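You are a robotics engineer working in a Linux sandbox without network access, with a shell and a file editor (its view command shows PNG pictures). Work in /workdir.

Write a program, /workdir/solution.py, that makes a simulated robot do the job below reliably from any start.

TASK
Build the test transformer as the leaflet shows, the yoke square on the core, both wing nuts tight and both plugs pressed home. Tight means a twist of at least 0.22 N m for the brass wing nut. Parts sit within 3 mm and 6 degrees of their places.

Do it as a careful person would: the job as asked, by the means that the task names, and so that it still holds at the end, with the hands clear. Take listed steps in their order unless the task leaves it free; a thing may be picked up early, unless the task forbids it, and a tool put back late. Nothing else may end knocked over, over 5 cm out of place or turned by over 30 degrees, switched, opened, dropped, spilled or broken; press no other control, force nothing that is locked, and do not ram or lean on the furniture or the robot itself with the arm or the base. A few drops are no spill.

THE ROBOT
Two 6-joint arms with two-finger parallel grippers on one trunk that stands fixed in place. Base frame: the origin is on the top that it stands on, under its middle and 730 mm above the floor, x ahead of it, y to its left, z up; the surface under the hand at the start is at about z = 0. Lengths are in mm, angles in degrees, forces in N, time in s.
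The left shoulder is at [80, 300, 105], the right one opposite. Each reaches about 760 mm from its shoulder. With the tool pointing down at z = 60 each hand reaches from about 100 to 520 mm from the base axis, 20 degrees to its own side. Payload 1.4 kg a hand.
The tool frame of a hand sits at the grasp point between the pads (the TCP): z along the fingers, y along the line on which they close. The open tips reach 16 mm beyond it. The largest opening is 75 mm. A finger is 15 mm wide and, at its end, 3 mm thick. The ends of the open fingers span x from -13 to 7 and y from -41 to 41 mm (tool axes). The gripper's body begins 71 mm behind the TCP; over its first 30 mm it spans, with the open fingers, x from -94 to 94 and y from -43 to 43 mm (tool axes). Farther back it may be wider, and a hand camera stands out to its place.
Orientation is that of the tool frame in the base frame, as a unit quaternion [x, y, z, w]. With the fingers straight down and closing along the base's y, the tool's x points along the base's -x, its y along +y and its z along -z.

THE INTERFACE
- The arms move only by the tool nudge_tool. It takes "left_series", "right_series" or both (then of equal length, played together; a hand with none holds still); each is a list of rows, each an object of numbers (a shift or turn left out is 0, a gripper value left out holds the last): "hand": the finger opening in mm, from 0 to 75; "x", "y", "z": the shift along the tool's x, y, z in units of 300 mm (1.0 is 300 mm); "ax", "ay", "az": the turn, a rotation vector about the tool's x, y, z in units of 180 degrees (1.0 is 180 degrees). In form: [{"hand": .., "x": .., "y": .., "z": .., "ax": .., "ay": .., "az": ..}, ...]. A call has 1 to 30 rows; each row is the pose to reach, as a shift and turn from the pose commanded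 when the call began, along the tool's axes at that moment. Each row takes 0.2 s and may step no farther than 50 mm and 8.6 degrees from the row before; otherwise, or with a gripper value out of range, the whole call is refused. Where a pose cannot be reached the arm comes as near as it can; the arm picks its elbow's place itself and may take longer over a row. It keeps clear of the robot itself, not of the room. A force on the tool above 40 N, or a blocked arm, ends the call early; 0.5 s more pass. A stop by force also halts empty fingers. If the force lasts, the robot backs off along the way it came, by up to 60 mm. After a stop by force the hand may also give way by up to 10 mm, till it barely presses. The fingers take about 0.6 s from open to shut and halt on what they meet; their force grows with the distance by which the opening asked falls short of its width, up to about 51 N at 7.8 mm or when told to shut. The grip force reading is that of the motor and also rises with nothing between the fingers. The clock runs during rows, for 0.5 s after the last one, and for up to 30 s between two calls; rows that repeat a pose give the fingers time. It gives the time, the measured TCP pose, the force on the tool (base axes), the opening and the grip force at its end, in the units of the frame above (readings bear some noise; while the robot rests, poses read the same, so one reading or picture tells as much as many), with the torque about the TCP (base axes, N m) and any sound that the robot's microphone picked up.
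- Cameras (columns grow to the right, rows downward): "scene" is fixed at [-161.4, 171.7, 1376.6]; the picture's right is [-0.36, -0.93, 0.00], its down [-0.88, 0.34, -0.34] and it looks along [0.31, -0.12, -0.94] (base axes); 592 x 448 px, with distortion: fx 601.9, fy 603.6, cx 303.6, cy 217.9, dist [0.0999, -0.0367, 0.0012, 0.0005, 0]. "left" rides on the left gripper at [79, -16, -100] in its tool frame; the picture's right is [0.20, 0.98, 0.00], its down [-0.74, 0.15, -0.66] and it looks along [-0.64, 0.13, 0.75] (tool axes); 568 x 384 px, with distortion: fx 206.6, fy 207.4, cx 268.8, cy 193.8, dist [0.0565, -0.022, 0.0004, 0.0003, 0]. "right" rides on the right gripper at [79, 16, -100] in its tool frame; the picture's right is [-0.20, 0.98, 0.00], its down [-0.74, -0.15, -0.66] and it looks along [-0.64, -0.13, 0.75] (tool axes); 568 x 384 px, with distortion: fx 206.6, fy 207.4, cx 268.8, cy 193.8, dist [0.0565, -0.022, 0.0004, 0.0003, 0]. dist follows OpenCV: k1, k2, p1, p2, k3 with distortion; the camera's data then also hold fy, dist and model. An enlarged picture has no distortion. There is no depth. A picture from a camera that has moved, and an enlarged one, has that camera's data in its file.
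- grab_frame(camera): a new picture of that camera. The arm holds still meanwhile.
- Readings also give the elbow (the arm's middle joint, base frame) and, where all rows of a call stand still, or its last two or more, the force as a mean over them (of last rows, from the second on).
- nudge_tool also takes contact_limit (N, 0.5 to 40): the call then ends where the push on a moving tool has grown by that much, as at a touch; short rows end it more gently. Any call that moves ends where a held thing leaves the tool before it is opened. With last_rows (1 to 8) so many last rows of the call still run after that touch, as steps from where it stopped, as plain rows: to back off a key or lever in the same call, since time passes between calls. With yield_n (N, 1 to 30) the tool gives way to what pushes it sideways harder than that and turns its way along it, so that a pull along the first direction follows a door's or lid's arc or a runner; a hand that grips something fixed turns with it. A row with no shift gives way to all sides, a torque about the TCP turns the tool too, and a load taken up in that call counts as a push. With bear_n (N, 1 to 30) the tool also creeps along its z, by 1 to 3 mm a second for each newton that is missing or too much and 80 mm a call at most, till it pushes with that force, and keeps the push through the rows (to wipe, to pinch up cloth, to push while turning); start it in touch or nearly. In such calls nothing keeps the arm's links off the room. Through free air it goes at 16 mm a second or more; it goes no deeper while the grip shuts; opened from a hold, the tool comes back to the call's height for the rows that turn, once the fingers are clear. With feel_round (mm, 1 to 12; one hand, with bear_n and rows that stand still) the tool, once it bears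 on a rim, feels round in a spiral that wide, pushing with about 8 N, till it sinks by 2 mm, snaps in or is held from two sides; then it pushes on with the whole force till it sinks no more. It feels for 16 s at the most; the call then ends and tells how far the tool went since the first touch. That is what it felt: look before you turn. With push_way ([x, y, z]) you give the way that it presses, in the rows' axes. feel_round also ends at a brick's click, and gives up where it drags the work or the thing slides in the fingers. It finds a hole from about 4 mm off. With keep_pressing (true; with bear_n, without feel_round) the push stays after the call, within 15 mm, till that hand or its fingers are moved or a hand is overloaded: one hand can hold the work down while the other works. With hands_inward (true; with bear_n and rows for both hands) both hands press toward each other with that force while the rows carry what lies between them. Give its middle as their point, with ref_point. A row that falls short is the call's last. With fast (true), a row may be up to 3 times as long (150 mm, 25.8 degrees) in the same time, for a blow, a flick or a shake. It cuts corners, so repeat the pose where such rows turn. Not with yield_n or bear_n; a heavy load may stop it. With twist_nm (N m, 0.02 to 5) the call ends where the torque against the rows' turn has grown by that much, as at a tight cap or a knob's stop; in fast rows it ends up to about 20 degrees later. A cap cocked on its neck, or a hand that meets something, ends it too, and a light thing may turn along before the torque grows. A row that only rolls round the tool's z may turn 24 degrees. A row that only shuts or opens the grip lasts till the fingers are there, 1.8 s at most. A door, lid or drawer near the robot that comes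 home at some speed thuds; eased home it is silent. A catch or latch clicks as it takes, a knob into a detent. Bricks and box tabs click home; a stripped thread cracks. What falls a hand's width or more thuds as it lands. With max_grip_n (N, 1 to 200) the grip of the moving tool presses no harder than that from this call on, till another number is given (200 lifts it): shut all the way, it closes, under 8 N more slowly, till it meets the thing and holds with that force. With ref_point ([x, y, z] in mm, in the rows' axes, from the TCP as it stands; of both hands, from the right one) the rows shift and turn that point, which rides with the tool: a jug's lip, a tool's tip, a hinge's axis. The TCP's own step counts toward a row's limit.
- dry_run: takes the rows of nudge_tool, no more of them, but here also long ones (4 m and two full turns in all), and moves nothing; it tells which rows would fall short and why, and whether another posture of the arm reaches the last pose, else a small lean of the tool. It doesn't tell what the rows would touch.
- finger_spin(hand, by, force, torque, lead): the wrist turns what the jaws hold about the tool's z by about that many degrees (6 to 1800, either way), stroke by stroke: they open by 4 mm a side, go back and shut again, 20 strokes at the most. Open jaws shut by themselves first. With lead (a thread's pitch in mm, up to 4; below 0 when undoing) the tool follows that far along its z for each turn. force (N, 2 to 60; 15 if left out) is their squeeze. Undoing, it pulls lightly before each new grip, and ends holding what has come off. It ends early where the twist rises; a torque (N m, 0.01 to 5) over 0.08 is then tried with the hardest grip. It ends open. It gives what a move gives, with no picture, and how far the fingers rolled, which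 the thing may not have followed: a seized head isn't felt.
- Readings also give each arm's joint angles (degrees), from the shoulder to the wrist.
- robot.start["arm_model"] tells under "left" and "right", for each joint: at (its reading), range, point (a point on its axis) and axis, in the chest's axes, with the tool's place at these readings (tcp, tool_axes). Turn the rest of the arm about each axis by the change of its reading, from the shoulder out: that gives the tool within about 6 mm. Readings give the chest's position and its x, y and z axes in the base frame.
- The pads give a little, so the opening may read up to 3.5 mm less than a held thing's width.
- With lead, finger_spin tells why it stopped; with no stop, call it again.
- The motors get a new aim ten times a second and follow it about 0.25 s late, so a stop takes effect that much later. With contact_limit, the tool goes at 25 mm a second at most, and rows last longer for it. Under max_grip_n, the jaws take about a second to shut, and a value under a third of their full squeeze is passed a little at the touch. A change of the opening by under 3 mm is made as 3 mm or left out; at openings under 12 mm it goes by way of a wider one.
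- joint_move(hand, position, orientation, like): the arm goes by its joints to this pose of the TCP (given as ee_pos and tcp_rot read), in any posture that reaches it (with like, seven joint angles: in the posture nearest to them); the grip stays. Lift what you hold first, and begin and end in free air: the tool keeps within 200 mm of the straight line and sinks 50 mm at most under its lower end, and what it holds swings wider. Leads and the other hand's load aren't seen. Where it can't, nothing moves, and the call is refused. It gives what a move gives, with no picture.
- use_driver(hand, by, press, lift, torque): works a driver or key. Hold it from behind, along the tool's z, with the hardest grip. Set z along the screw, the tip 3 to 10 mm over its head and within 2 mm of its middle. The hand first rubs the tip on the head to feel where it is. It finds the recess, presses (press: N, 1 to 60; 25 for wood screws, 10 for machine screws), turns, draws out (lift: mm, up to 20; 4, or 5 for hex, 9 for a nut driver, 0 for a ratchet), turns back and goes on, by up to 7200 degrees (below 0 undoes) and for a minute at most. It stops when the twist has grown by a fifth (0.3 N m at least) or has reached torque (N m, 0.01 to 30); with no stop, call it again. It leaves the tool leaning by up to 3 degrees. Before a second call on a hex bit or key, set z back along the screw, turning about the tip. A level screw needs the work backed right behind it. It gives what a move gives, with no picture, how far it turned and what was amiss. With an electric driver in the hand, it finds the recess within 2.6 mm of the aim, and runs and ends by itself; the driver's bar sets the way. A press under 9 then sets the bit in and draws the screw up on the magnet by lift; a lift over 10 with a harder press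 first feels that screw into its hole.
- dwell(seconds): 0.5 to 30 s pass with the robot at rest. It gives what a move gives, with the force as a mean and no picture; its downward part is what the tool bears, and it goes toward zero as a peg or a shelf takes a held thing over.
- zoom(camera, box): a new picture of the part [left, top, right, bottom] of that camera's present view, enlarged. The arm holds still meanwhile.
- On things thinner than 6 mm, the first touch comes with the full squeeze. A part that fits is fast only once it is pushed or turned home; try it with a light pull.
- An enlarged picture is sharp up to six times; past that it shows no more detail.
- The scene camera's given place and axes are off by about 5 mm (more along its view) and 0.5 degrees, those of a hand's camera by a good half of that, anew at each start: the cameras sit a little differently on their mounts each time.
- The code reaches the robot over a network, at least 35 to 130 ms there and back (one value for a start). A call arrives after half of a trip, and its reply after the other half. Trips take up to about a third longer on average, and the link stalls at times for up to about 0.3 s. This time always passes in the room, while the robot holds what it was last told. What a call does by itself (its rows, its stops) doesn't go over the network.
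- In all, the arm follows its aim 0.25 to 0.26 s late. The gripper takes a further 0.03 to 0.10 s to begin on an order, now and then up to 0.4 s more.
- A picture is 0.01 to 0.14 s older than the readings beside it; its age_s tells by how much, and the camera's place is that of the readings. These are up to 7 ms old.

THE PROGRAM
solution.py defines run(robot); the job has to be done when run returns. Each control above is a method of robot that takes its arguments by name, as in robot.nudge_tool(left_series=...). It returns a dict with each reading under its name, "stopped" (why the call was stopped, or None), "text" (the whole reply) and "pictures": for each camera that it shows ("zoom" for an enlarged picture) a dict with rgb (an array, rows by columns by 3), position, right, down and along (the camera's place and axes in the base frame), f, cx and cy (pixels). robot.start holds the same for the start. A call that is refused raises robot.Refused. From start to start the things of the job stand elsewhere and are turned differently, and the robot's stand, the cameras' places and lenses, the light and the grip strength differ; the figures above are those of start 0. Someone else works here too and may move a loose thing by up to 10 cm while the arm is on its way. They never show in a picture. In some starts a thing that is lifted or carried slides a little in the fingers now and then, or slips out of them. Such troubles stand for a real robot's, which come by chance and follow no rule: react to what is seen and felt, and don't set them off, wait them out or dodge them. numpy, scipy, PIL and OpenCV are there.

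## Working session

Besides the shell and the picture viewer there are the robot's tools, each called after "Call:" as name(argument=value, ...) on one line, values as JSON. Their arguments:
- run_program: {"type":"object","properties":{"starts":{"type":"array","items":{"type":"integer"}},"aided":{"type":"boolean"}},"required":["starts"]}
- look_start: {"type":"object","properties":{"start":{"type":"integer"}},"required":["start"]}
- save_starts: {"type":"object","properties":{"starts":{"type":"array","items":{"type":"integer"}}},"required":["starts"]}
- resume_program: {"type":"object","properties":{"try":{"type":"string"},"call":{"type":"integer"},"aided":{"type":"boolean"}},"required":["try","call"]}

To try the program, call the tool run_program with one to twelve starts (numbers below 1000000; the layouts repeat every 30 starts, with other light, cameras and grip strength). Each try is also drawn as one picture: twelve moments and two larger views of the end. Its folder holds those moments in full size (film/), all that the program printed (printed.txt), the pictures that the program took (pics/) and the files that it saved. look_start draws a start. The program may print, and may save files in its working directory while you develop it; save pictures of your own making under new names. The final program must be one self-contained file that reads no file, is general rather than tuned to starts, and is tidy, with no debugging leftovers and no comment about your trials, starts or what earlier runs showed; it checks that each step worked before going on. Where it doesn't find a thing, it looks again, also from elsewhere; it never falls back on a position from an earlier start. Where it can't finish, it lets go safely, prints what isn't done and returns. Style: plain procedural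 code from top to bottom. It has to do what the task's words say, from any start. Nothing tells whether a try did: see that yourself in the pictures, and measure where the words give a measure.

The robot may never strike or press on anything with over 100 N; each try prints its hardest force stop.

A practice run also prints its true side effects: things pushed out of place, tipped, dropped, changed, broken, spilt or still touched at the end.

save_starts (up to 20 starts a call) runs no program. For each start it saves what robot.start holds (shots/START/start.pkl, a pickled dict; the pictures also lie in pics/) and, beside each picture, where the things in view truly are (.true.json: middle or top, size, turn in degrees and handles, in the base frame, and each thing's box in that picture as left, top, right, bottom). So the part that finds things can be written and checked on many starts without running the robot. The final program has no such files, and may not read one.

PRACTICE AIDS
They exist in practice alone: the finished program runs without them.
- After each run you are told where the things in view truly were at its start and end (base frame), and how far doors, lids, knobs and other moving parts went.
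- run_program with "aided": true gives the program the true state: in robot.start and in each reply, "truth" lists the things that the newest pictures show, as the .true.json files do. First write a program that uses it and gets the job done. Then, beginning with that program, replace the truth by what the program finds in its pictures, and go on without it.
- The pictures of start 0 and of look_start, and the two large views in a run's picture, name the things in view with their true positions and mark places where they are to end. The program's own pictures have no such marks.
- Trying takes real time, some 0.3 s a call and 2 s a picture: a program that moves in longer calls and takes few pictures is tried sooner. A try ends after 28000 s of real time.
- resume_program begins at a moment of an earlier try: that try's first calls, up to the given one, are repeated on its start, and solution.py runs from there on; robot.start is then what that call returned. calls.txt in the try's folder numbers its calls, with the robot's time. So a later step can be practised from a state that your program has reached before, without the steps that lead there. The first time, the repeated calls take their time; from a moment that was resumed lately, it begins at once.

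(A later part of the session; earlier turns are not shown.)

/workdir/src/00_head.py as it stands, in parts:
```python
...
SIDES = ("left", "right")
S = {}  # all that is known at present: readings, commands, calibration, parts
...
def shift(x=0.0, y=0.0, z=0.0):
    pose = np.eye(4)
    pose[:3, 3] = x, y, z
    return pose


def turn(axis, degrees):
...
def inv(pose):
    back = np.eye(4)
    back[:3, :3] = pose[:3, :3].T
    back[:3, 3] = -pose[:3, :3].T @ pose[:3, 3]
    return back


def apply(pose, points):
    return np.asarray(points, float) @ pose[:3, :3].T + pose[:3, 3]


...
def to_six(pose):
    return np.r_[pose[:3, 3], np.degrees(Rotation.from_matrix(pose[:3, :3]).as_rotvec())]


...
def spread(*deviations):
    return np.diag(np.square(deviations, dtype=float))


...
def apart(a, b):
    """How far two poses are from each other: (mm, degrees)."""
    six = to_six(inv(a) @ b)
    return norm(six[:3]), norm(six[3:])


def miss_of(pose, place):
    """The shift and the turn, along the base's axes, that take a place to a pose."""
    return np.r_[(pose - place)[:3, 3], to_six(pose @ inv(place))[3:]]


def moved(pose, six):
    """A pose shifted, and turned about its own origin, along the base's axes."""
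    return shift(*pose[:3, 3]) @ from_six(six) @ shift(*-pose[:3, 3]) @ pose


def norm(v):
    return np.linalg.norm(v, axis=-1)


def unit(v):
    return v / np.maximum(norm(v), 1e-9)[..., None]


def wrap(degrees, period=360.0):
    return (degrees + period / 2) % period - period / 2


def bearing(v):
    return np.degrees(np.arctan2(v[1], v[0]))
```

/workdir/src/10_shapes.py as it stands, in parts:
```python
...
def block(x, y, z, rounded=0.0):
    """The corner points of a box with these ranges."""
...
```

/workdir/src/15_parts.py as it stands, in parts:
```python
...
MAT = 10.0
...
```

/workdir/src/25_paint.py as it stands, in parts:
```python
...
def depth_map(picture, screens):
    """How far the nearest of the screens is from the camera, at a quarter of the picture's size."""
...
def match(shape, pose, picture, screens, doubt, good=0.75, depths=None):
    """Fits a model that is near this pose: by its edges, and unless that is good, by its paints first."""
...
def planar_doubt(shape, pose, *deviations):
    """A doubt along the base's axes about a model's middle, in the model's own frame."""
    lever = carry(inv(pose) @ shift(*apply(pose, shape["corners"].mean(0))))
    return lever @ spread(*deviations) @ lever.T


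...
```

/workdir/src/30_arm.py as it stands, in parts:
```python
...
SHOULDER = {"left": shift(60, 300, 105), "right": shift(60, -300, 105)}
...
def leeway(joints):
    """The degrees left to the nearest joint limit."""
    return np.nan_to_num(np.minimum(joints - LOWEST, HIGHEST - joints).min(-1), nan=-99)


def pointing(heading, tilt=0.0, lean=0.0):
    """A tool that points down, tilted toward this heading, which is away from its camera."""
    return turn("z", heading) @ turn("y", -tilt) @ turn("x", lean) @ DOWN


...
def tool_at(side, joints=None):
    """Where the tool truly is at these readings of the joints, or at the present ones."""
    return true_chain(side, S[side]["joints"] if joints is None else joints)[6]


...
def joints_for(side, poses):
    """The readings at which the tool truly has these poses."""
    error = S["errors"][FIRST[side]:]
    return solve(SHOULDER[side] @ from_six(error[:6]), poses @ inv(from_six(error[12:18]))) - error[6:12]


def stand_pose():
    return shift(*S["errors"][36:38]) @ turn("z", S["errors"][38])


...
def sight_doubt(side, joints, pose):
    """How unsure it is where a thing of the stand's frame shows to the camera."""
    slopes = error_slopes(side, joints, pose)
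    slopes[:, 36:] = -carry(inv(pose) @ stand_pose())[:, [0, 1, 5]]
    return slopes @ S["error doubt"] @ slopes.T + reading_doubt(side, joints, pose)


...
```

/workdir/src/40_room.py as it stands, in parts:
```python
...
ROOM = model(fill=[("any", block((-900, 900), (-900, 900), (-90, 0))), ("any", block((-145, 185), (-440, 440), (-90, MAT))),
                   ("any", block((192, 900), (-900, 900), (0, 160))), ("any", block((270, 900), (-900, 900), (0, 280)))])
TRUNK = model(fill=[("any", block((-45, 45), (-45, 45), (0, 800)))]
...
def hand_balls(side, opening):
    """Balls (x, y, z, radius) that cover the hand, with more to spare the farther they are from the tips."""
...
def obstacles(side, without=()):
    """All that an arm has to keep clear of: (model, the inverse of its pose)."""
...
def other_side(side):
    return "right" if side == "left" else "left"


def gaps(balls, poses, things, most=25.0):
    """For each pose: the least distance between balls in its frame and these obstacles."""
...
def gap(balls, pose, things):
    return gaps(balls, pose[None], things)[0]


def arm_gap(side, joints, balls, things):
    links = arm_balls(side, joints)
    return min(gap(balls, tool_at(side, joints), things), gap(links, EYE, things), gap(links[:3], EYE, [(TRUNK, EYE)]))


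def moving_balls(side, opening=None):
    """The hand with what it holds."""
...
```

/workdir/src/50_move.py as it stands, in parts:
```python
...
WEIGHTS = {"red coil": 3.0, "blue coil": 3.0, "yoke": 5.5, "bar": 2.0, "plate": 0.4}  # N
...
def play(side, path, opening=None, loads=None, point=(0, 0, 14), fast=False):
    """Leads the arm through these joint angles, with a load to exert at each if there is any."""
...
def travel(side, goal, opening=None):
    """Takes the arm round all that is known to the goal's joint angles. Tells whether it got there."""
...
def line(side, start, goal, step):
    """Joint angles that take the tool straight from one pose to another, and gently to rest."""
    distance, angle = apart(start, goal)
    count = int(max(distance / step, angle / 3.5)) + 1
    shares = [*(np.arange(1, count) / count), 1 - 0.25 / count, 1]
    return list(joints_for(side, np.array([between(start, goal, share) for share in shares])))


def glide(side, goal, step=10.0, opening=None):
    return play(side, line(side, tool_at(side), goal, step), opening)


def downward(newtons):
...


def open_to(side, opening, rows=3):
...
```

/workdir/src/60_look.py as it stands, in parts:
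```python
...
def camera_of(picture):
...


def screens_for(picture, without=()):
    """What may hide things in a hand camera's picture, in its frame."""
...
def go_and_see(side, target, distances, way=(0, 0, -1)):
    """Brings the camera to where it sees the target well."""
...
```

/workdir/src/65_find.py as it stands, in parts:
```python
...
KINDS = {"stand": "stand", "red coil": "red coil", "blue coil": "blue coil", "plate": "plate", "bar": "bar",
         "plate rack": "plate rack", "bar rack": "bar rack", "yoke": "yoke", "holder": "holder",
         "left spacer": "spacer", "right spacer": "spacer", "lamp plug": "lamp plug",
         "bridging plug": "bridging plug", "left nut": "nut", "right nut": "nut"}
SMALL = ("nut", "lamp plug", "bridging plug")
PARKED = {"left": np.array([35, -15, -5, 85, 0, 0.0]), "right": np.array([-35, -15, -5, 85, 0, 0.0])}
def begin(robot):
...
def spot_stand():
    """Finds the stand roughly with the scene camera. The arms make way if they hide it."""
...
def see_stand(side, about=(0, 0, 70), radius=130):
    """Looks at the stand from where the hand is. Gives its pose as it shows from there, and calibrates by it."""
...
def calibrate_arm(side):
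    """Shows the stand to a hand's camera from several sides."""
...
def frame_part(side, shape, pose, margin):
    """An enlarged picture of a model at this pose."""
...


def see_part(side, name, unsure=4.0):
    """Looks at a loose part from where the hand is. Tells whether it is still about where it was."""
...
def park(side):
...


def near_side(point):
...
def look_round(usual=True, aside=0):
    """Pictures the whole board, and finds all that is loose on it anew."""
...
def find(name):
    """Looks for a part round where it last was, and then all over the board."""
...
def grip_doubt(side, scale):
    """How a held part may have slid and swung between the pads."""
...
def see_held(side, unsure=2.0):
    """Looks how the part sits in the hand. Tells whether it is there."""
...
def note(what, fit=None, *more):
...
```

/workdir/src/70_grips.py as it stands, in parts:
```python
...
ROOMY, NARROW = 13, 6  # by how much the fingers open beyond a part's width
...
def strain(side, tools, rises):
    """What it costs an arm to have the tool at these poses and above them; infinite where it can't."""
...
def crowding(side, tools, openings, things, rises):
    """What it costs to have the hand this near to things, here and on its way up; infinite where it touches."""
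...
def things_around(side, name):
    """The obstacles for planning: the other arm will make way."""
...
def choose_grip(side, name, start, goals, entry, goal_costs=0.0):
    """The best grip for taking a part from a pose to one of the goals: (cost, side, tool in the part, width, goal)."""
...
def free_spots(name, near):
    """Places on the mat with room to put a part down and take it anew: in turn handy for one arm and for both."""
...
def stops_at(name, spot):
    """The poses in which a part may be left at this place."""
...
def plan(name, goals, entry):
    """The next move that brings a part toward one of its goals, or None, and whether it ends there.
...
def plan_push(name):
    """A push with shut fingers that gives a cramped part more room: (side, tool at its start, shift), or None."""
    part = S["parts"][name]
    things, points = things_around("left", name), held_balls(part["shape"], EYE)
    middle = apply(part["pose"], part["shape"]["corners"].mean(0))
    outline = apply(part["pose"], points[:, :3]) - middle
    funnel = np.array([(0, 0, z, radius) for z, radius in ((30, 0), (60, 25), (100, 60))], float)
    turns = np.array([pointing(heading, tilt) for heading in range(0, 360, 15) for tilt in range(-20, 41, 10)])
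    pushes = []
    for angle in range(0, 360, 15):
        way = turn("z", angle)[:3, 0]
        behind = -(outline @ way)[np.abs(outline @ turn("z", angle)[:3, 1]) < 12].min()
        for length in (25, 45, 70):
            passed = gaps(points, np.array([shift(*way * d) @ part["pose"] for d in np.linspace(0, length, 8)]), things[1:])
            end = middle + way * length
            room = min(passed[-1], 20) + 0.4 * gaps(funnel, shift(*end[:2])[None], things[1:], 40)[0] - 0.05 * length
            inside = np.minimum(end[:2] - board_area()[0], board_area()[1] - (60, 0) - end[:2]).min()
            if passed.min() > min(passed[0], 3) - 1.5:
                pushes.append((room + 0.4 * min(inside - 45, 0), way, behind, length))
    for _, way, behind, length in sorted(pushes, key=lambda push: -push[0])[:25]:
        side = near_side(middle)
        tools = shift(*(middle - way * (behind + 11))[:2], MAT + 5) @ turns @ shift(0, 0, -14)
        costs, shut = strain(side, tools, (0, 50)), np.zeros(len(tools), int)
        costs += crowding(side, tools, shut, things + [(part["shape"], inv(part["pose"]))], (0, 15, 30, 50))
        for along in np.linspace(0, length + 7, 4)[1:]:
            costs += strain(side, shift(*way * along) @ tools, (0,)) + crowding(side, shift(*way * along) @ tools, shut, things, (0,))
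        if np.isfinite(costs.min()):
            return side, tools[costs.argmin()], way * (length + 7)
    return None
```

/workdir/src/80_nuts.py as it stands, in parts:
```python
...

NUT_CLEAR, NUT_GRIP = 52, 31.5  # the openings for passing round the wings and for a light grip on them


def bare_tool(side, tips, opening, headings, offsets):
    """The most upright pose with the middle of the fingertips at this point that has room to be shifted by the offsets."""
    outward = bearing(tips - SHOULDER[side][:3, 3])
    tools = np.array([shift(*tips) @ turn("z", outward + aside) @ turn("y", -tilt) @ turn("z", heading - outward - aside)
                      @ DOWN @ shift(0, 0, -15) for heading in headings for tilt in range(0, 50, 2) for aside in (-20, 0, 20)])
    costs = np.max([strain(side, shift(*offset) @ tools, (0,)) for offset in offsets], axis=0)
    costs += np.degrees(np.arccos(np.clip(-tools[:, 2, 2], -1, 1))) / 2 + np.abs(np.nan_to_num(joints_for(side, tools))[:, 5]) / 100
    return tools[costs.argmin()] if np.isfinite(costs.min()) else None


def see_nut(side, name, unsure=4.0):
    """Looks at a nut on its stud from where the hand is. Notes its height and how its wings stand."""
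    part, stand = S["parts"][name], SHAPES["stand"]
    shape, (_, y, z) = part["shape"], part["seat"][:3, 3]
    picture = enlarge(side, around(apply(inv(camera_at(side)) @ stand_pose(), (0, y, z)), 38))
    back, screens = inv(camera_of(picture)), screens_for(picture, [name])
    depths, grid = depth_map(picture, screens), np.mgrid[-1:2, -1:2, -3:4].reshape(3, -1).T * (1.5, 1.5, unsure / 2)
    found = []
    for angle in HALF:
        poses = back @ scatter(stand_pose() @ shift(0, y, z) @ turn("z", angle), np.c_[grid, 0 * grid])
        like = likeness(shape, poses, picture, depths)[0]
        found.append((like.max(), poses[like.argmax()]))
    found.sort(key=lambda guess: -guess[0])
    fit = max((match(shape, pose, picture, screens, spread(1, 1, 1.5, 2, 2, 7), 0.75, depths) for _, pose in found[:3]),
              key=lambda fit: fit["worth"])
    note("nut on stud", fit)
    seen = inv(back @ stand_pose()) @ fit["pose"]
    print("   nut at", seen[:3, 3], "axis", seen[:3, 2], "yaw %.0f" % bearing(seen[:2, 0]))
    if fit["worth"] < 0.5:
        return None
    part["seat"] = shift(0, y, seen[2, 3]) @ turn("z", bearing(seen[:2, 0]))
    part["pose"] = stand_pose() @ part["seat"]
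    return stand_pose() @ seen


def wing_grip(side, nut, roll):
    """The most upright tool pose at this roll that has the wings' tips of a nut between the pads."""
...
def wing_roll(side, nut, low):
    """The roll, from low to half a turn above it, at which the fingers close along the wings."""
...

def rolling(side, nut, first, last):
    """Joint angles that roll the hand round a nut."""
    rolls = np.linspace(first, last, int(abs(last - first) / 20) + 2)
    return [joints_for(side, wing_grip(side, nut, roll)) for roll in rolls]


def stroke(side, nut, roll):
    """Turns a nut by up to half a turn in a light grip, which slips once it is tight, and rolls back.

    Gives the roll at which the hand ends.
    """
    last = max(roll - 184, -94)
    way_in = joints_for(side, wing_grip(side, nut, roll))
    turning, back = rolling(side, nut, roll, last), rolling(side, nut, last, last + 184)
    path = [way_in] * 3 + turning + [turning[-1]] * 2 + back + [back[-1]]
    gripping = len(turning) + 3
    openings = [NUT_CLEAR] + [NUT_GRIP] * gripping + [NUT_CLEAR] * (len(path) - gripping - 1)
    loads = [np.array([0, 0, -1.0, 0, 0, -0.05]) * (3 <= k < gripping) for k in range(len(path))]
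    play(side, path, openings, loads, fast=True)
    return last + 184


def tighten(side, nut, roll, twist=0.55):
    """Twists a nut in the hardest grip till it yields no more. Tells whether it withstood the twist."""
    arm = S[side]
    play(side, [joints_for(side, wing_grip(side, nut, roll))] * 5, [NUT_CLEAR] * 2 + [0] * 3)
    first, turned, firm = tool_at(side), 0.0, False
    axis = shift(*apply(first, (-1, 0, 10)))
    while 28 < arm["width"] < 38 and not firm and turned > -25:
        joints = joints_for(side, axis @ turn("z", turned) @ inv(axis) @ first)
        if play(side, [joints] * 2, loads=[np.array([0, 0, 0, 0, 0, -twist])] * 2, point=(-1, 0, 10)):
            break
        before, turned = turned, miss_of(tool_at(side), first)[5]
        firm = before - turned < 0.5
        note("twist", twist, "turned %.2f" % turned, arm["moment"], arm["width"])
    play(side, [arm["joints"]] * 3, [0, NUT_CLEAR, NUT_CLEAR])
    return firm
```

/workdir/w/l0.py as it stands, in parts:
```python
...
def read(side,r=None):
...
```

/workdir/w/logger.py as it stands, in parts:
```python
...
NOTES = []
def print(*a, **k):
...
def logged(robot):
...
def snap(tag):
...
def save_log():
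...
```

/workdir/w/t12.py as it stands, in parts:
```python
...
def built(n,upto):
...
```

```bash
cd /workdir; python3 - <<'E'
def sub(p,a,b):
    s=open(p).read(); assert s.count(a)==1,(p,a,s.count(a)); open(p,'w').write(s.replace(a,b))
p='src/40_room.py'
sub(p,'''                   ("any", block((192, 900), (-900, 900), (0, 160))), ("any", block((270, 900), (-900, 900), (0, 280)))])''',
'''                   *[("any", block((x, 900), (-900, 900), (0, z))) for x, z in ((193, 124), (240, 175), (300, 280))]])''')
p='src/70_grips.py'
sub(p,'''        tools = shift(*(middle - way * (behind + 11))[:2], MAT + 5) @ turns @ shift(0, 0, -14)
''','''        tools = np.vstack([shift(*(middle - way * (behind + d))[:2], MAT + 5) @ turns @ shift(0, 0, -14) for d in (8, 15)])
''')
sub(p,"for tilt in range(-20, 41, 10)])","for tilt in (-15, 0, 12, 24, 36)])")
sub(p,'''        for along in np.linspace(0, length + 7, 4)[1:]:
            costs += strain(side, shift(*way * along) @ tools, (0,)) + crowding(side, shift(*way * along) @ tools, shut, things, (0,))
        if np.isfinite(costs.min()):
''','''        for along in np.linspace(0, length + 7, 4)[1:]:
            tools, shut, costs = (column[np.isfinite(costs)] for column in (tools, shut, costs))
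            later = shift(*way * along) @ tools
            costs += strain(side, later, (0,)) + crowding(side, later, shut, things, (0,))
        if np.isfinite(costs).any():
''')
sub(p,'''        costs, shut = strain(side, tools, (0, 50)), np.zeros(len(tools), int)
''','''        costs = strain(side, tools, (0, 50))
        tools, costs, shut = tools[np.isfinite(costs)], costs[np.isfinite(costs)], np.zeros(np.isfinite(costs).sum(), int)
''')
E
cat > src/75_handle.py <<'E'
# ---------------------------------------------------------------- taking and leaving parts

def tips_height(tool):
    return apply(tool, [(6, 0, 16), (-5, 0, 16)])[:, 2].min()


def room_to_open(side, name, tool, width):
    """How wide the fingers may open round a part without touching its neighbours."""
    things = things_around(side, name)[1:]
    for opening in range(min(width + ROOMY, 75), width + NARROW, -2):
        balls = hand_balls(side, opening)
        if min(gap(balls, shift(0, 0, rise) @ tool, things) for rise in (0, 12, 30)) > (opening - width) / 2 - 2:
            return opening
    return width + NARROW


def above(side, tool, height):
    """The pose that much over this one, or as far over it as the arm reaches."""
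    heights = [h for h in np.arange(height, 0, -4.0) if leeway(joints_for(side, shift(0, 0, h) @ tool)) > 0.5]
    return shift(0, 0, max(heights, default=0)) @ tool


def rise(side, height):
    return glide(side, above(side, tool_at(side), height), 14)


def holding(side):
    """Whether the fingers are as far apart as the held part is wide."""
    arm = S[side]
    return bool(arm["holds"]) and -5 < arm["width"] - arm["held width"] < 3


def held_pose(side):
    return tool_at(side) @ S[side]["grip"]


def over_stand(pose):
    return (np.abs(apply(inv(stand_pose()), pose[:3, 3])[:2]) < (60, 115)).all()


def lift_off(side):
    """Raises the held part from the mat, or off the legs of the core."""
    pose = held_pose(side)
    return rise(side, max(45, 130 - pose[2, 3]) if over_stand(pose) else 45)


def let_go(side, pose, height):
    """Takes the load off the arm, leaves the part at this pose, and raises the hand."""
    arm = S[side]
    name, arm["holds"] = arm["holds"], None
    play(side, [arm["joints"]])
    open_to(side, room_to_open(side, name, tool_at(side), arm["held width"]), 2)
    S["parts"][name].update(pose=pose, last=pose[:3, 3])
    rise(side, height)


def pick(side, name, grip, width):
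    """Takes a part up with this grip, after a look from above and one from near. Tells whether it is held."""
    arm, part = S[side], S["parts"][name]
    planned, opening = part["pose"], room_to_open(side, name, part["pose"] @ grip, width)
    top = apply(planned, part["shape"]["corners"])[:, 2].max() - tips_height(planned @ grip)
    part["last"] = planned[:3, 3]
    park(other_side(side))
    if not travel(side, joints_for(side, shift(0, 0, min(60, top + 45)) @ planned @ grip), opening):
        return False
    for unsure, height in ((5.0, top + 5), (2.0, 0)):
        if not see_part(side, name, unsure) and height:
            part["pose"] = None
            part["refuted"].append(planned[:3, 3])
            return False
        part["pose"] = nearest_alike(part["kind"], part["pose"], planned)
        if max(apart(planned @ grip, part["pose"] @ grip)) > 14:
            print("   elsewhere", apart(planned @ grip, part["pose"] @ grip))
            return False
        if glide(side, shift(0, 0, height) @ part["pose"] @ grip, 10 if height else 6):
            rise(side, 40)
            return False
    print("   at part", to_six(inv(part["pose"] @ grip) @ tool_at(side)), (tool_at(side) - part["pose"] @ grip)[2, 3].round(1))
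    arm.update({"holds": name, "held width": width, "grip": inv(tool_at(side)) @ part["pose"], "source": part["pose"]})
    arm["grip"] = shift(0, (inv(grip) - arm["grip"])[1, 3]) @ arm["grip"]
    open_to(side, 0, 4)
    print("   closed", name, arm["width"], "of", width)
    if not holding(side):
        let_go(side, part["pose"], 50)
        return False
    part["pose"] = None
    lift_off(side)
    return holding(side) and see_held(side)


def nearest_alike(kind, pose, other):
    """Of the poses in which a part looks the same as in this one, that which is nearest to the other."""
    alike = [pose @ turn("z", angle) for angle in range(0, 360, PERIODS.get(kind, 180))]
    return min(alike, key=lambda pose: apart(pose, other)[1])


def carry_to(side, pose):
    """Carries the held part to this pose in free air."""
    return travel(side, joints_for(side, pose @ inv(S[side]["grip"]))) and holding(side)


def bear_down(side, pose, forces):
    """Lowers the held part to this pose, pressing with one force after the other. Gives how far it stays above."""
    arm = S[side]
    tool, point = pose @ inv(arm["grip"]), arm["grip"][:3, 3]
    path = line(side, tool_at(side), tool, 9)
    for force in forces:
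        force += WEIGHTS.get(arm["holds"], 0)
        if play(side, path + [path[-1]], loads=[downward(0)] * len(path) + [downward(force)], point=point):
            break
        print("   borne", force, miss_of(held_pose(side), pose))
        if (held_pose(side) - pose)[2, 3] < 0.8:
            break
        path = path[-1:]
    return (held_pose(side) - pose)[2, 3]


def placing_costs(side, poses, entry):
    """What it costs to bring the held part to these poses as it now sits in the hand; infinite where it can't."""
    arm = S[side]
    tools, things = poses @ inv(arm["grip"]), things_around(side, arm["holds"])
    least = np.min([gaps(hand_balls(side, arm["held width"]), shift(0, 0, rise) @ tools, things, 6)
                    for rise in np.arange(0, entry + 1, 14)], axis=0)
    spare = np.min([leeway(joints_for(side, shift(0, 0, rise) @ tools)) for rise in (0, entry + 12)], axis=0)
    return np.where((least > -1.5) & (spare > 0.5), 6 - least + np.maximum(6 - spare, 0), np.inf)


def put_down(side, pose):
    """Sets the held part on the mat. Tells whether it did."""
    if not carry_to(side, above(side, pose @ inv(S[side]["grip"]), 55) @ S[side]["grip"]):
        return False
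    see_held(side)
    if not np.isfinite(placing_costs(side, pose[None], 10)[0]):
        return False
    bear_down(side, pose, [1.0])
    if holding(side):
        let_go(side, pose, 60)
    return not S[side]["holds"]


def free_hand(side):
    """Empties a hand after a step has gone wrong: puts down what it holds, or notes where that fell."""
    arm = S[side]
    name = arm["holds"]
    for _ in range(3):
        if holding(side):
            if over_stand(held_pose(side)) or held_pose(side)[2, 3] < 45:
                lift_off(side)
            park(other_side(side))
            see_held(side, 3.0)
            stops = np.vstack([stops_at(name, spot) for spot in free_spots(name, arm["source"][:3, 3])])
            stops = stops if over_stand(arm["source"]) else np.vstack([arm["source"][None], stops])
            costs = placing_costs(side, stops, 25) + np.linspace(0, 6, len(stops))
            if np.isfinite(costs.min()):
                put_down(side, stops[costs.argmin()])
    if arm["holds"] and not holding(side):
        fell, arm["holds"] = held_pose(side), None
        note("FELL " + name, fell[:3, 3])
        S["parts"][name].update(pose=None, last=fell[:3, 3])
        open_to(side, arm["held width"] + NARROW)
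        rise(side, 40)
        if over_stand(fell):
            see_fallen(side, name, fell)


def see_fallen(side, name, pose):
    """Looks for a part on the stand, straight under the pose at which it left the hand."""
    shape, fits = S["parts"][name]["shape"], []
    picture = frame_part(side, shape, shift(0, 0, -30) @ pose, 45)
    back, screens = inv(camera_of(picture)), screens_for(picture)
    depths, doubt = depth_map(picture, screens), planar_doubt(shape, pose, 4, 4, 5, 7, 7, 7)
    for height in np.arange(pose[2, 3], 25, -11.0):
        fits.append(match(shape, back @ shift(0, 0, height - pose[2, 3]) @ pose, picture, screens, doubt, 0.7, depths))
    fit = max(fits, key=lambda fit: fit["worth"] * min(1, fit["seen"] + 0.4), default=None)
    note("fallen " + name, fit)
    if fit and fit["worth"] > 0.62:
        S["parts"][name]["pose"] = camera_of(picture) @ fit["pose"]


def push(name):
    """Pushes a part that is too cramped for a grip into the open. Tells whether there was a way to."""
    move, part = plan_push(name), S["parts"][name]
    if move is None:
        return False
    side, tool, way = move
    planned, part["last"] = part["pose"], part["pose"][:3, 3] + way
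    note("PUSH " + name, way)
    park(other_side(side))
    if travel(side, joints_for(side, shift(0, 0, 50) @ tool), 0) and see_part(side, name, 5.0):
        middle = part["shape"]["corners"].mean(0)
        off = apply(part["pose"], middle) - apply(planned, middle)
        if norm(off) < 6 and not glide(side, shift(*off) @ tool):
            glide(side, shift(*off + way) @ tool, 6)
            glide(side, shift(*off + way - 4 * unit(way)) @ tool)
            part["pose"] = None
            rise(side, 60)
            open_to(side, 60)
    return True


def make_room(name):
    """Helps a part that can't be gripped: pushes it, or else moves a loose neighbour. Tells whether it could."""
    if push(name):
        return True
    place = S["parts"][name]["pose"][:3, 3]
    near = sorted((norm(part["pose"][:3, 3] - place), other) for other, part in S["parts"].items()
                  if other != name and other in LOOSE and part["seat"] is None and part["pose"] is not None)
    for other in [other for distance, other in near if distance < 130]:
        start = S["parts"][other]["pose"]
        for spot in free_spots(other, start[:3, 3]):
            cost, side, grip, width, stop = min((choose_grip(side, other, start, stops_at(other, spot), 35) for side in SIDES),
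                                                key=lambda move: move[0])
            if np.isfinite(cost):
                if pick(side, other, grip, width):
                    put_down(side, stop)
                free_hand(side)
                return True
        if push(other):
            return True
    return False


# ---------------------------------------------------------------- guiding a part onto its seat

def see_pair(eye, name, pose, doubt, base):
    """Sees a part near this pose and the base that it goes on in one picture. Gives both poses, or None."""
    shape, below = S["parts"][name]["shape"], S["parts"][base]
    margin = 14 if S["parts"][name]["kind"] in SMALL else 30
    picture = frame_part(eye, shape, shift(0, 0, -margin / 2) @ pose, margin)
    camera, screens = camera_of(picture), screens_for(picture, [name, base])
    back = inv(camera)
    upper = match(shape, back @ pose, picture, screens + [(below["shape"], back @ below["pose"], -0.7)], doubt, 0.7)
    note("pair " + name, upper)
    if upper["met"] < 0.55 or upper["worth"] < 0.35:
        return None
    doubt = 2 * sight_doubt(eye, picture["joints"], below["pose"]) + (base != "stand") * spread(0.6, 0.6, 0.4, 0.4, 0.4, 1.5)
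    lower = match(below["shape"], back @ below["pose"], picture, screens + [(shape, upper["pose"], 0.7)], doubt, 0.55)
    note("pair " + base, lower)
    if lower["met"] < 0.6 or lower["count"] < 20:
        return None
    return camera @ upper["pose"], camera @ lower["pose"]


def compare(side, eye, base, seat):
    """The pose of the held part's seat as the holding arm reckons it, or None if that doesn't show."""
    arm = S[side]
    doubt = grip_doubt(side, 1.0) + (eye != side) * spread(2, 2, 2, 0.7, 0.7, 0.7)
    pair = see_pair(eye, arm["holds"], held_pose(side), doubt, base) if holding(side) else None
    if pair is None and holding(side) and see_held(side, 3.0):
        pair = see_pair(eye, arm["holds"], held_pose(side), doubt, base)
    if pair is None:
        return None
    if eye == side:
        arm["grip"] = inv(tool_at(side)) @ pair[0]
    return held_pose(side) @ inv(pair[0]) @ pair[1] @ seat


def thread_on(side, eye, base, seat, entry):
    """Dabs with the held part till it has dipped below the entry, the height at which it could catch.

    Each miss is seen and made up for in the next dab. Gives the seat's pose once the part is in line.
    """
    arm, offset, random = S[side], np.zeros(6), np.random.default_rng(int(S["time"]))
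    corners = S["parts"][arm["holds"]]["shape"]["corners"] * (0.5, 0.8, 0)
    for attempt in range(16):
        place = compare(side, eye, base, seat)
        if place is None:
            return None
        miss, height = miss_of(held_pose(side), place), (apply(held_pose(side), corners) - apply(place, corners))[:, 2].max()
        print("   dab", attempt, "miss", miss, "height %.1f" % height, "entry", entry)
        if attempt and (height < entry - 2 and norm(miss[:2]) < 2.5 if entry else miss[2] < 1.5 and norm(miss[:2]) < 1.2):
            return place
        if attempt:
            offset = np.clip(offset - 0.6 * miss * (1, 1, 0, 1, 1, 1), -3, 3)
        stray = np.r_[random.normal(0, min(0.08 * attempt, 0.9), 2), 0, 0, 0, 0]
        tool = moved(place, offset + stray) @ inv(arm["grip"])
        lifted = shift(0, 0, max(entry + 5 - miss[2], 0)) @ tool_at(side)
        over, down = shift(0, 0, entry + 4) @ tool, shift(0, 0, entry - (6 if entry else 3)) @ tool
        path = line(side, tool_at(side), lifted, 9)[-1:] + line(side, lifted, over, 6) + line(side, over, down, 4)
        if play(side, path):
            return None
    return None


def watch(eye, name, pose):
    """Brings a hand's camera to where it sees a part on the stand from the front and from its own side."""
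    near = S["parts"][name]["kind"] in SMALL
    way = unit(np.array([5, -4 if eye == "left" else 4, -5]))
    return go_and_see(eye, pose[:3, 3], (190, 230, 270) if near else (270, 300, 240), way)


def set_on(side, base, seat, entry):
    """Brings the held part onto its seat and leaves it there. Tells whether it did."""
    name, goal = S[side]["holds"], S["parts"][base]["pose"] @ seat
    if not (carry_to(side, shift(0, 0, entry + 12) @ goal) and see_held(side)):
        return False
    snap("over " + name)
    eyes = [other_side(side), side] if name in ("yoke", "bar") else [side, other_side(side)]
    for eye in (eyes[0], eyes[0], eyes[1]):
        if not holding(side) or not np.isfinite(placing_costs(side, goal[None], entry)[0]):
            return False
        if eye != side and not watch(eye, name, shift(0, 0, entry / 2) @ goal):
            continue
        see_stand(eye, (0, 0.6 * (goal - stand_pose())[1, 3], 100), 125)
        place = thread_on(side, eye, base, seat, entry)
        if place is None:
            continue
        if push_in(side, eye, base, seat, place) if "plug" in name else bear_down(side, place, (1.5, 4, 8)) < 2:
            if holding(side):
                let_go(side, held_pose(side) if "plug" in name else goal, max(entry + 20, 40))
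                return True
    return False


def seen_on(eye, name, base):
    """The pose of a part in the frame of its base, as a hand's camera sees both from where it is; or None."""
    part = S["parts"][name]
    doubt = 2 * sight_doubt(eye, S[eye]["joints"], part["pose"]) + spread(1, 1, 2.5, 1, 1, 1.5)
    pair = see_pair(eye, name, part["pose"], doubt, base)
    return None if pair is None else inv(pair[1]) @ pair[0]


def inspect(eye, name, base):
    """Looks at a part on its base, if need be from elsewhere too. Gives its pose in the base's frame, or None."""
    part = S["parts"][name]
    seen = seen_on(eye, name, base)
    for side in (eye, other_side(eye)):
        if seen is None and park(other_side(side)) and watch(side, name, part["pose"]):
            seen = seen_on(side, name, base)
    part["pose"] = None if seen is None else S["parts"][base]["pose"] @ seen
    return seen


def sits(name, seen, seat):
    """Whether a part that was seen at this pose is on its seat."""
    miss = miss_of(nearest_alike(S["parts"][name]["kind"], seen, seat), seat)
    print("   sits?", name, miss)
    return norm(miss[:2]) < 2.2 and abs(miss[2]) < 2.0 and norm(miss[3:]) < 4.0


E
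python3 - <<'E'
p='/workdir/src/80_nuts.py';s=open(p).read()
a=s.index('def bare_tool');b=s.index('def see_nut')
s=s[:a]+s[b:]
s=s.replace("52, 31.5 ","52, 30.5 ")
a=s.index('def stroke')
s=s[:a]+'''def stroke(side, nut, roll):
    """Turns a nut by up to half a turn in a light grip, which slips once it bears, and rolls back.

    Gives the roll at which its wings should then stand.
    """
    last = max(roll - 184, -94)
    turning, back = rolling(side, nut, roll, last), rolling(side, nut, last, last + 184)
    path = [turning[0]] * 3 + turning + [turning[-1]] * 2 + back + [back[-1]]
    gripping = len(turning) + 3
    openings = [NUT_CLEAR] + [NUT_GRIP] * gripping + [NUT_CLEAR] * (len(path) - gripping - 1)
    loads = [np.array([0, 0, -1.0, 0, 0, -0.05]) * (3 <= k < gripping) for k in range(len(path))]
    if play(side, path, openings, loads, fast=True):
        open_to(side, NUT_CLEAR)
    return last + 180


def tighten(side, nut, roll):
    """Twists a nut on by up to 50 degrees in the hardest grip. Gives the twist that it withstood, in N m."""
    arm = S[side]
    play(side, [joints_for(side, wing_grip(side, nut, roll))] * 5, [NUT_CLEAR] * 2 + [0] * 3)
    first, angle, twists, most = tool_at(side), 0.0, [0.0], 0.0
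    axis = shift(*apply(first, (-1, 0, 10)))
    while angle < 50 and most < FIRM and twists[-1] > most - 0.15:
        angle += 8 if twists[-1] < 0.22 else 3.5
        if not 30 < arm["width"] < 38 or play(side, [joints_for(side, axis @ turn("z", -angle) @ inv(axis) @ first)] * 3):
            break
        twists.append(arm["moment"][2])
        most = max(most, np.mean(twists[-2:]))
        note("twist", angle, "turned %.2f" % miss_of(tool_at(side), first)[5], arm["moment"], arm["width"], arm["force"])
    play(side, [arm["joints"]] * 3, [arm["opening"], NUT_CLEAR, NUT_CLEAR])
    return most


def screw_down(name):
    """Runs a nut down its stud and tightens it. Tells whether it is tight."""
    part = S["parts"][name]
    side, nut, due, twist = near_side(part["pose"][:3, 3]), part["pose"], None, 0.0
    park(other_side(side))
    if not travel(side, joints_for(side, wing_grip(side, shift(0, 0, 26) @ nut, wing_roll(side, nut, -60))), NUT_CLEAR):
        return False
    for count in range(45):
        nut = see_nut(side, name)
        if nut is None:
            rise(side, 20)
            nut = see_nut(side, name, 8.0)
        if nut is None:
            part["pose"] = None
            break
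        roll, here = wing_roll(side, nut, -60), roll_of(side, nut)
        if tips_height(tool_at(side)) > nut[2, 3] + 16:
            play(side, rolling(side, shift(0, 0, 24) @ nut, here, roll), NUT_CLEAR, fast=True)
            glide(side, wing_grip(side, nut, roll))
        elif abs(here - roll) > 12:
            play(side, rolling(side, nut, here, roll), NUT_CLEAR, fast=True)
        if twist > 0.16 or (due is not None and abs(wrap(roll - due, 180)) > 20):
            snap("tighten " + name)
            twist, due = tighten(side, nut, roll), None
            if twist > TIGHT:
                break
        else:
            due = stroke(side, nut, roll)
    rise(side, 30)
    down = part["pose"] is not None and see_nut(side, name) is not None and part["seat"][2, 3] < 156.5
    return down and twist > TIGHT


# ---------------------------------------------------------------- the plugs

HOME = shift(-36.1, 0, 50)  # a plug that is pressed home, in its coil's frame
SHOULDERS = {"bridging plug": 26, "lamp plug": 18}  # the heights at which the fingertips press
STRADDLE = 17  # the opening that has a fingertip on each side of the lamp


def lean_on(side, tool, point, before, force):
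    """Lets a point of the tool, which stays over this pose, press down with a force that was another before."""
    joints = joints_for(side, shift(0, 0, (tool_at(side) - tool)[2, 3]) @ tool)
    return play(side, [joints] * 3, loads=[downward((before + force) / 2), downward(force), downward(force)], point=point)


def push_in(side, eye, base, seat, place):
    """Pushes the held plug into its sockets far enough to stand there. Tells whether it does."""
    arm, before, height = S[side], 2.0, np.inf
    tool, point = place @ inv(arm["grip"]), arm["grip"][:3, 3]
    for force in (4, 8, 12, 17, 22):
        stopped, before = lean_on(side, tool, point, before, force), force
        place = None if stopped else compare(side, eye, base, seat)
        if place is None:
            break
        height = (held_pose(side) - place)[2, 3]
        print("   pushed in", force, miss_of(held_pose(side), place), arm["force"], "read", (tool_at(side) - tool)[2, 3].round(1))
        if height < 1.5:
            break
    if not stopped:
        lean_on(side, tool, point, before, 0)
    return height < 4


def pressing_tool(side, name):
    """The pose at which both fingertips rest on top of a plug, with the hand as clear of the rest as may be."""
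    plug = S["parts"][name]["pose"]
    top = apply(plug, (0, 0, SHOULDERS[name]))
    heading = wrap(bearing(plug[:2, 0]), 180)
    tools = np.array([shift(*top) @ pointing(heading, tilt) @ shift(-5, 0, -15) for tilt in range(6, 46, 3)])
    things = things_around(side, name)
    costs = strain(side, tools, (-8, 25)) + np.arange(len(tools)) * 0.3
    costs += 8 - np.min([gaps(hand_balls(side, STRADDLE), shift(0, 0, rise) @ tools, things, 8) for rise in (-6, 0, 15)], axis=0)
    return tools[costs.argmin()]


def press_home(eye, name, coil):
    """Presses a plug with the fingertips, harder each time, till it is seen to be home. Tells whether it is."""
    part = S["parts"][name]
    side = near_side(S["parts"][coil]["pose"][:3, 3])
    seen, before = inspect(eye, name, coil), np.inf
    for force in (14, 24, 33, 42, 55):
        if seen is None or norm((seen - HOME)[:2, 3]) > 2.5 or seen[2, 2] < 0.99:
            return False
        print("   plug stands", miss_of(nearest_alike(name, seen, HOME), HOME))
        park(other_side(side))
        if not travel(side, joints_for(side, shift(0, 0, 22) @ pressing_tool(side, name)), STRADDLE):
            return False
        seen_on(side, name, coil)
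        see_part(side, name, 2.0)
        snap("press " + name)
        tool, last = pressing_tool(side, name), 0.0
        glide(side, tool, 8)
        for step in np.linspace(0, force, int(force / 6) + 2)[1:]:
            stopped, last = lean_on(side, tool, (5, 0, 15), last, step), step
            print("   press %.0f" % step, miss_of(tool_at(side), tool), S[side]["force"])
            if stopped:
                break
        else:
            lean_on(side, tool, (5, 0, 15), last, 0)
        rise(side, 24)
        seen = inspect(side, name, coil)
        if seen is not None:
            proud = (seen - HOME)[2, 3]
            print("   proud", proud)
            if proud < 0.8 and before - proud < 0.4:
                return sits(name, seen, HOME)
            before = proud
    return before < 1.5 and seen is not None and sits(name, seen, HOME)


'''
s=s.replace('''def rolling(''','''def roll_of(side, nut):
    """The roll at which the hand now is round a nut."""
    return wrap(bearing(-tool_at(side)[:2, 0]) - bearing(nut[:3, 3] - SHOULDER[side][:3, 3]))


def rolling(''')
s=s.replace("# the openings for passing round the wings and for a light grip on them\n","# the openings for passing round the wings and for a light grip on them\nTIGHT, FIRM = 0.36, 0.43  # the readings of the twist that count and that are aimed at; they hold up to 0.1 N m of friction\n")
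open(p,'w').write(s)
p='/workdir/src/65_find.py';s=open(p).read()
s=s.replace('''SMALL = (''','''LOOSE = [name for name in KINDS if name not in ("stand", "plate rack", "bar rack", "holder")]
PERIODS = {"spacer": 90, "red coil": 360, "blue coil": 360}  # the turns after which parts look the same; else 180
SMALL = (''')
open(p,'w').write(s)
E
cat > src/90_build.py <<'E'
# ---------------------------------------------------------------- the job

# The leaflet's steps: the part, its base, where the hand leaves it there, and the height above that at which it enters.
STEPS = [("left spacer", "stand", shift(0, 42, 54), 66), ("right spacer", "stand", shift(0, -42, 54), 66),
         ("red coil", "stand", shift(0, 42, 62), 58), ("blue coil", "stand", shift(0, -42, 62), 58),
         ("plate", "stand", shift(0, 0, 112), 8), ("yoke", "stand", shift(0, 0, 120), 0), ("bar", "stand", shift(0, 0, 146), 22),
         ("left nut", "stand", shift(0, 90, 160.5), 7), ("right nut", "stand", shift(0, -90, 160.5), 7),
         ("bridging plug", "red coil", shift(0, 0, 7) @ HOME, 8), ("lamp plug", "blue coil", shift(0, 0, 7) @ HOME, 8)]


def swap_twins(name, only_if_nearer):
    """Lets the left and the right one of a pair of loose parts change names. Tells whether they did."""
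    if not name.startswith("left"):
        return False
    one, other = S["parts"][name], S["parts"][name.replace("left", "right")]
    if other["pose"] is None or (only_if_nearer and one["pose"] is not None and one["pose"][1, 3] > other["pose"][1, 3]):
        return False
    S["parts"][name], S["parts"][name.replace("left", "right")] = other, one
    return True


def secure(eye, name, base, seat):
    """Finishes a part that was left on its seat and checks it. Tells whether it is as the leaflet wants it."""
    part = S["parts"][name]
    if part["kind"] == "nut":
        part["seat"] = inv(stand_pose()) @ part["pose"]
        done = screw_down(name)
        seat = part["seat"]
    elif "plug" in name:
        done, seat = press_home(eye, name, base), HOME
    else:
        seen = inspect(eye, name, base)
        done = seen is not None and sits(name, seen, seat)
    part["seat"] = S["parts"][base]["seat"] @ seat if done else None
    if done:
        part["pose"] = stand_pose() @ part["seat"]
    return done


def fit_part(name, base, seat, entry):
    """Does one step of the leaflet, and makes up for what goes wrong in it. Tells whether it is done."""
    swap_twins(name, True)
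    side, swapped = "right", False
    for _ in range(14):
        part = S["parts"][name]
        if any(S[side]["holds"] for side in SIDES) or (part["pose"] is None and not find(name)):
            return False
        snap("plan " + name)
        step = 30 if part["kind"] == "nut" else PERIODS.get(part["kind"], 180)
        goals = np.array([S["parts"][base]["pose"] @ seat @ turn("z", angle) for angle in range(0, 360, step)])
        off = (part["pose"] - goals[0])[:3, 3]
        if part["kind"] in SMALL and norm(off[:2]) < 2.5 and off[2] < entry - 2 or sits(name, part["pose"], goals[0]):
            if secure(side, name, base, seat):
                return True
            if part["pose"] is None or part["kind"] in SMALL and norm((part["pose"] - goals[0])[:2, 3]) < 2.5:
                continue
        move, final = plan(name, goals, entry)
        if move is None:
            if not swapped and swap_twins(name, False):
                swapped = True
            elif not make_room(name):
                return False
            continue
        side, grip, width, goal = move
        note("PLAN " + name, side, final, "tilt %.0f > %.0f" % (np.degrees(np.arccos(-(part["pose"] @ grip)[2, 2])), np.degrees(np.arccos(-(goal @ grip)[2, 2]))), "width", width, "to", goal[:3, 3])
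        went_well = pick(side, name, grip, width) and (
            set_on(side, base, inv(S["parts"][base]["pose"]) @ goal, entry) if final else put_down(side, goal))
        if not went_well:
            note("WENT WRONG " + name)
            part["bad grips"].append((side, grip))
            free_hand(side)
        elif final and secure(other_side(side) if name in ("yoke", "bar") else side, name, base, seat):
            return True
    return False


def build():
    """Builds the transformer. Gives the names of the parts that are not in place."""
    if not (spot_stand() and all(calibrate_arm(side) and park(side) for side in SIDES)):
        return [step[0] for step in STEPS]
    S["headroom"] = 95
    look_round()
    for number, step in enumerate(STEPS):
        if not fit_part(*step):
            return [step[0] for step in STEPS[number:]]
        note("DONE " + step[0])
    return []


def run(robot):
    begin(robot)
    try:
        undone = build()
    except robot.Refused as refusal:
        print("The robot refused a call:", refusal)
        undone = [name for name, *_ in STEPS if S["parts"][name]["seat"] is None]
    for side in SIDES:
        free_hand(side)
        park(side)
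    print("Not done: " + ", ".join(undone) if undone else "The transformer is built.")
E
cat > w/full.py <<'E'
_run=run
def run(robot):
    try: _run(logged(robot))
    except Exception: print(traceback.format_exc())
    finally:
        snap('end');save_log()
        builtins.print('\n'.join(l[:110] for l in NOTES if any(k in l for k in('WRONG','FELL','PUSH','STOPPED','HEARD','Traceback','Not done','is built','SNAP end'))))
E
./mk.sh w/full.py; cd w; python3 t15.py
```

```text
unused: []
twice: ['run']
2137 solution.py
4 lamp plug right +12/60 [-13. -50.   0.] 0.3s [ 2.  3. inf  8.  2.]
11 lamp plug right +0/-0 [-77.   0.   0.] 0.3s [2. 2. 2. 2. 2.]
16 lamp plug right -15/135 [-54. -54.   0.] 0.2s [ 2.  2. 14.  2.  3.]
18 bridging plug right +0/-90 [20. 74.  0.] 0.3s [2. 2. 2. 2. 2.]
21 left nut right +0/60 [ 0. 77.  0.] 0.5s [3. 3. 3. 3. 3.]
21 right nut right +12/75 [-39. -67.   0.] 1.8s [3. 3. 3. 3. 3.]
21 bridging plug right +0/-90 [20. 74.  0.] 0.4s [2. 2. 2. 2. 2.]
22 bridging plug right +12/-90 [20. 74.  0.] 0.6s [2. 2. 2. 2. 2.]
23 lamp plug right -15/-120 [-37.  37.   0.] 0.4s [2. 2. 3. 4. 4.]
29 right nut no push
```

```bash
cd /workdir/w; cat > t17.py <<'E'
import sys;sys.argv=sys.argv[:1]
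from smoke import *
def go(n,upto,k):
    built(n,upto);S['headroom']=95;S['error doubt']=np.eye(39);name,base,seat,entry=STEPS[k];S['now']=name;P=S['parts']
    goals=np.array([P[base]['pose']@seat@turn('z',a) for a in range(0,360,PERIODS.get(name,180))])
    (side,g,w,goal),final=plan(name,goals,entry);print(side,final,pick(side,name,g,w),EV);return side,g,w,goal,entry
side,g,w,goal,entry=go(2,6,6)
print(carry_to(side,shift(0,0,34)@goal),placing_costs(side,goal[None],entry),watch('right','bar',goal),thread_on(side,'right','stand',inv(stand_pose())@goal,22),EV,holding(side),S[side]['width'])
EV.clear();side,g,w,goal,entry=go(3,3,3)
q=joints_for(side,shift(0,0,entry+12)@goal@inv(S[side]['grip']));print(S[side]['joints'],q,leeway(q))
b,th=moving_balls(side),obstacles(side);print([arm_gap(side,x,b,th) for x in(S[side]['joints'],q)])
for up in(0,7,14,22,32):
    a=S[side]['joints']+(0,-up,0,0,0,0);c=q+(0,-up,0,0,0,0);print(up,np.round([arm_gap(side,x,b,th) for x in np.linspace(S[side]['joints'],a,4)]),np.round([arm_gap(side,x,b,th) for x in np.linspace(a,c,12)]),np.round([arm_gap(side,x,b,th) for x in np.linspace(c,q,6)]))
E
python3 t17.py
```

```text
Traceback (most recent call last):
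  File "/workdir/w/t17.py", line 7, in <module>
    side,g,w,goal,entry=go(2,6,6)
                        ~~^^^^^^^
  File "/workdir/w/t17.py", line 4, in go
    built(n,upto);S['headroom']=95;S['error doubt']=np.eye(39);name,base,seat,entry=STEPS[k];S['now']=name;P=S['parts']
    ^^^^^
NameError: name 'built' is not defined. Did you mean: 'build'?
```

```bash
cd /workdir/w; sed -i 's/^from smoke import \*/from t12 import built\nfrom smoke import */' t17.py; python3 t17.py
```

```text
left True True []
True [inf] True [[  1.   0.  -0. 345.]
 [  0.   1.   0.  50.]
 [ -0.   0.   1. 146.]
 [  0.   0.   0.   1.]] [] True 21.5
right True True []
[-17.59  12.94  19.67  68.55  38.67  72.48] [  70.44  -15.71   30.08   59.94  -37.28 -114.88] 3.1186215702944367
[np.float64(25.0), np.float64(14.803847577293453)]
0 [25. 25. 25. 25.] [ 25.  25.   9.  -0.  -5.  -3. -15. -13.  -1.  -5.  -5.  15.] [15. 15. 15. 15. 15. 15.]
7 [25. 25. 25. 25.] [25. 25. 13. 14. 18.  8.  3.  1. -2.  1.  1. 12.] [12. 13. 13. 13. 14. 15.]
14 [25. 25. 25. 25.] [25. 25. 13. 13. 21. 15. 14. 12. -0.  9.  7. 19.] [19. 11. 11. 13. 13. 15.]
22 [25. 25. 25. 25.] [25. 25. 15. 13. 20. 16. 17. 19. 11. 24. 25. 25.] [25. 25. 16. 10. 13. 15.]
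32 [25. 25. 25. 25.] [25. 25. 25. 14. 23. 25. 25. 25. 25. 25. 25. 25.] [25. 25. 25. 15. 13. 15.]
```

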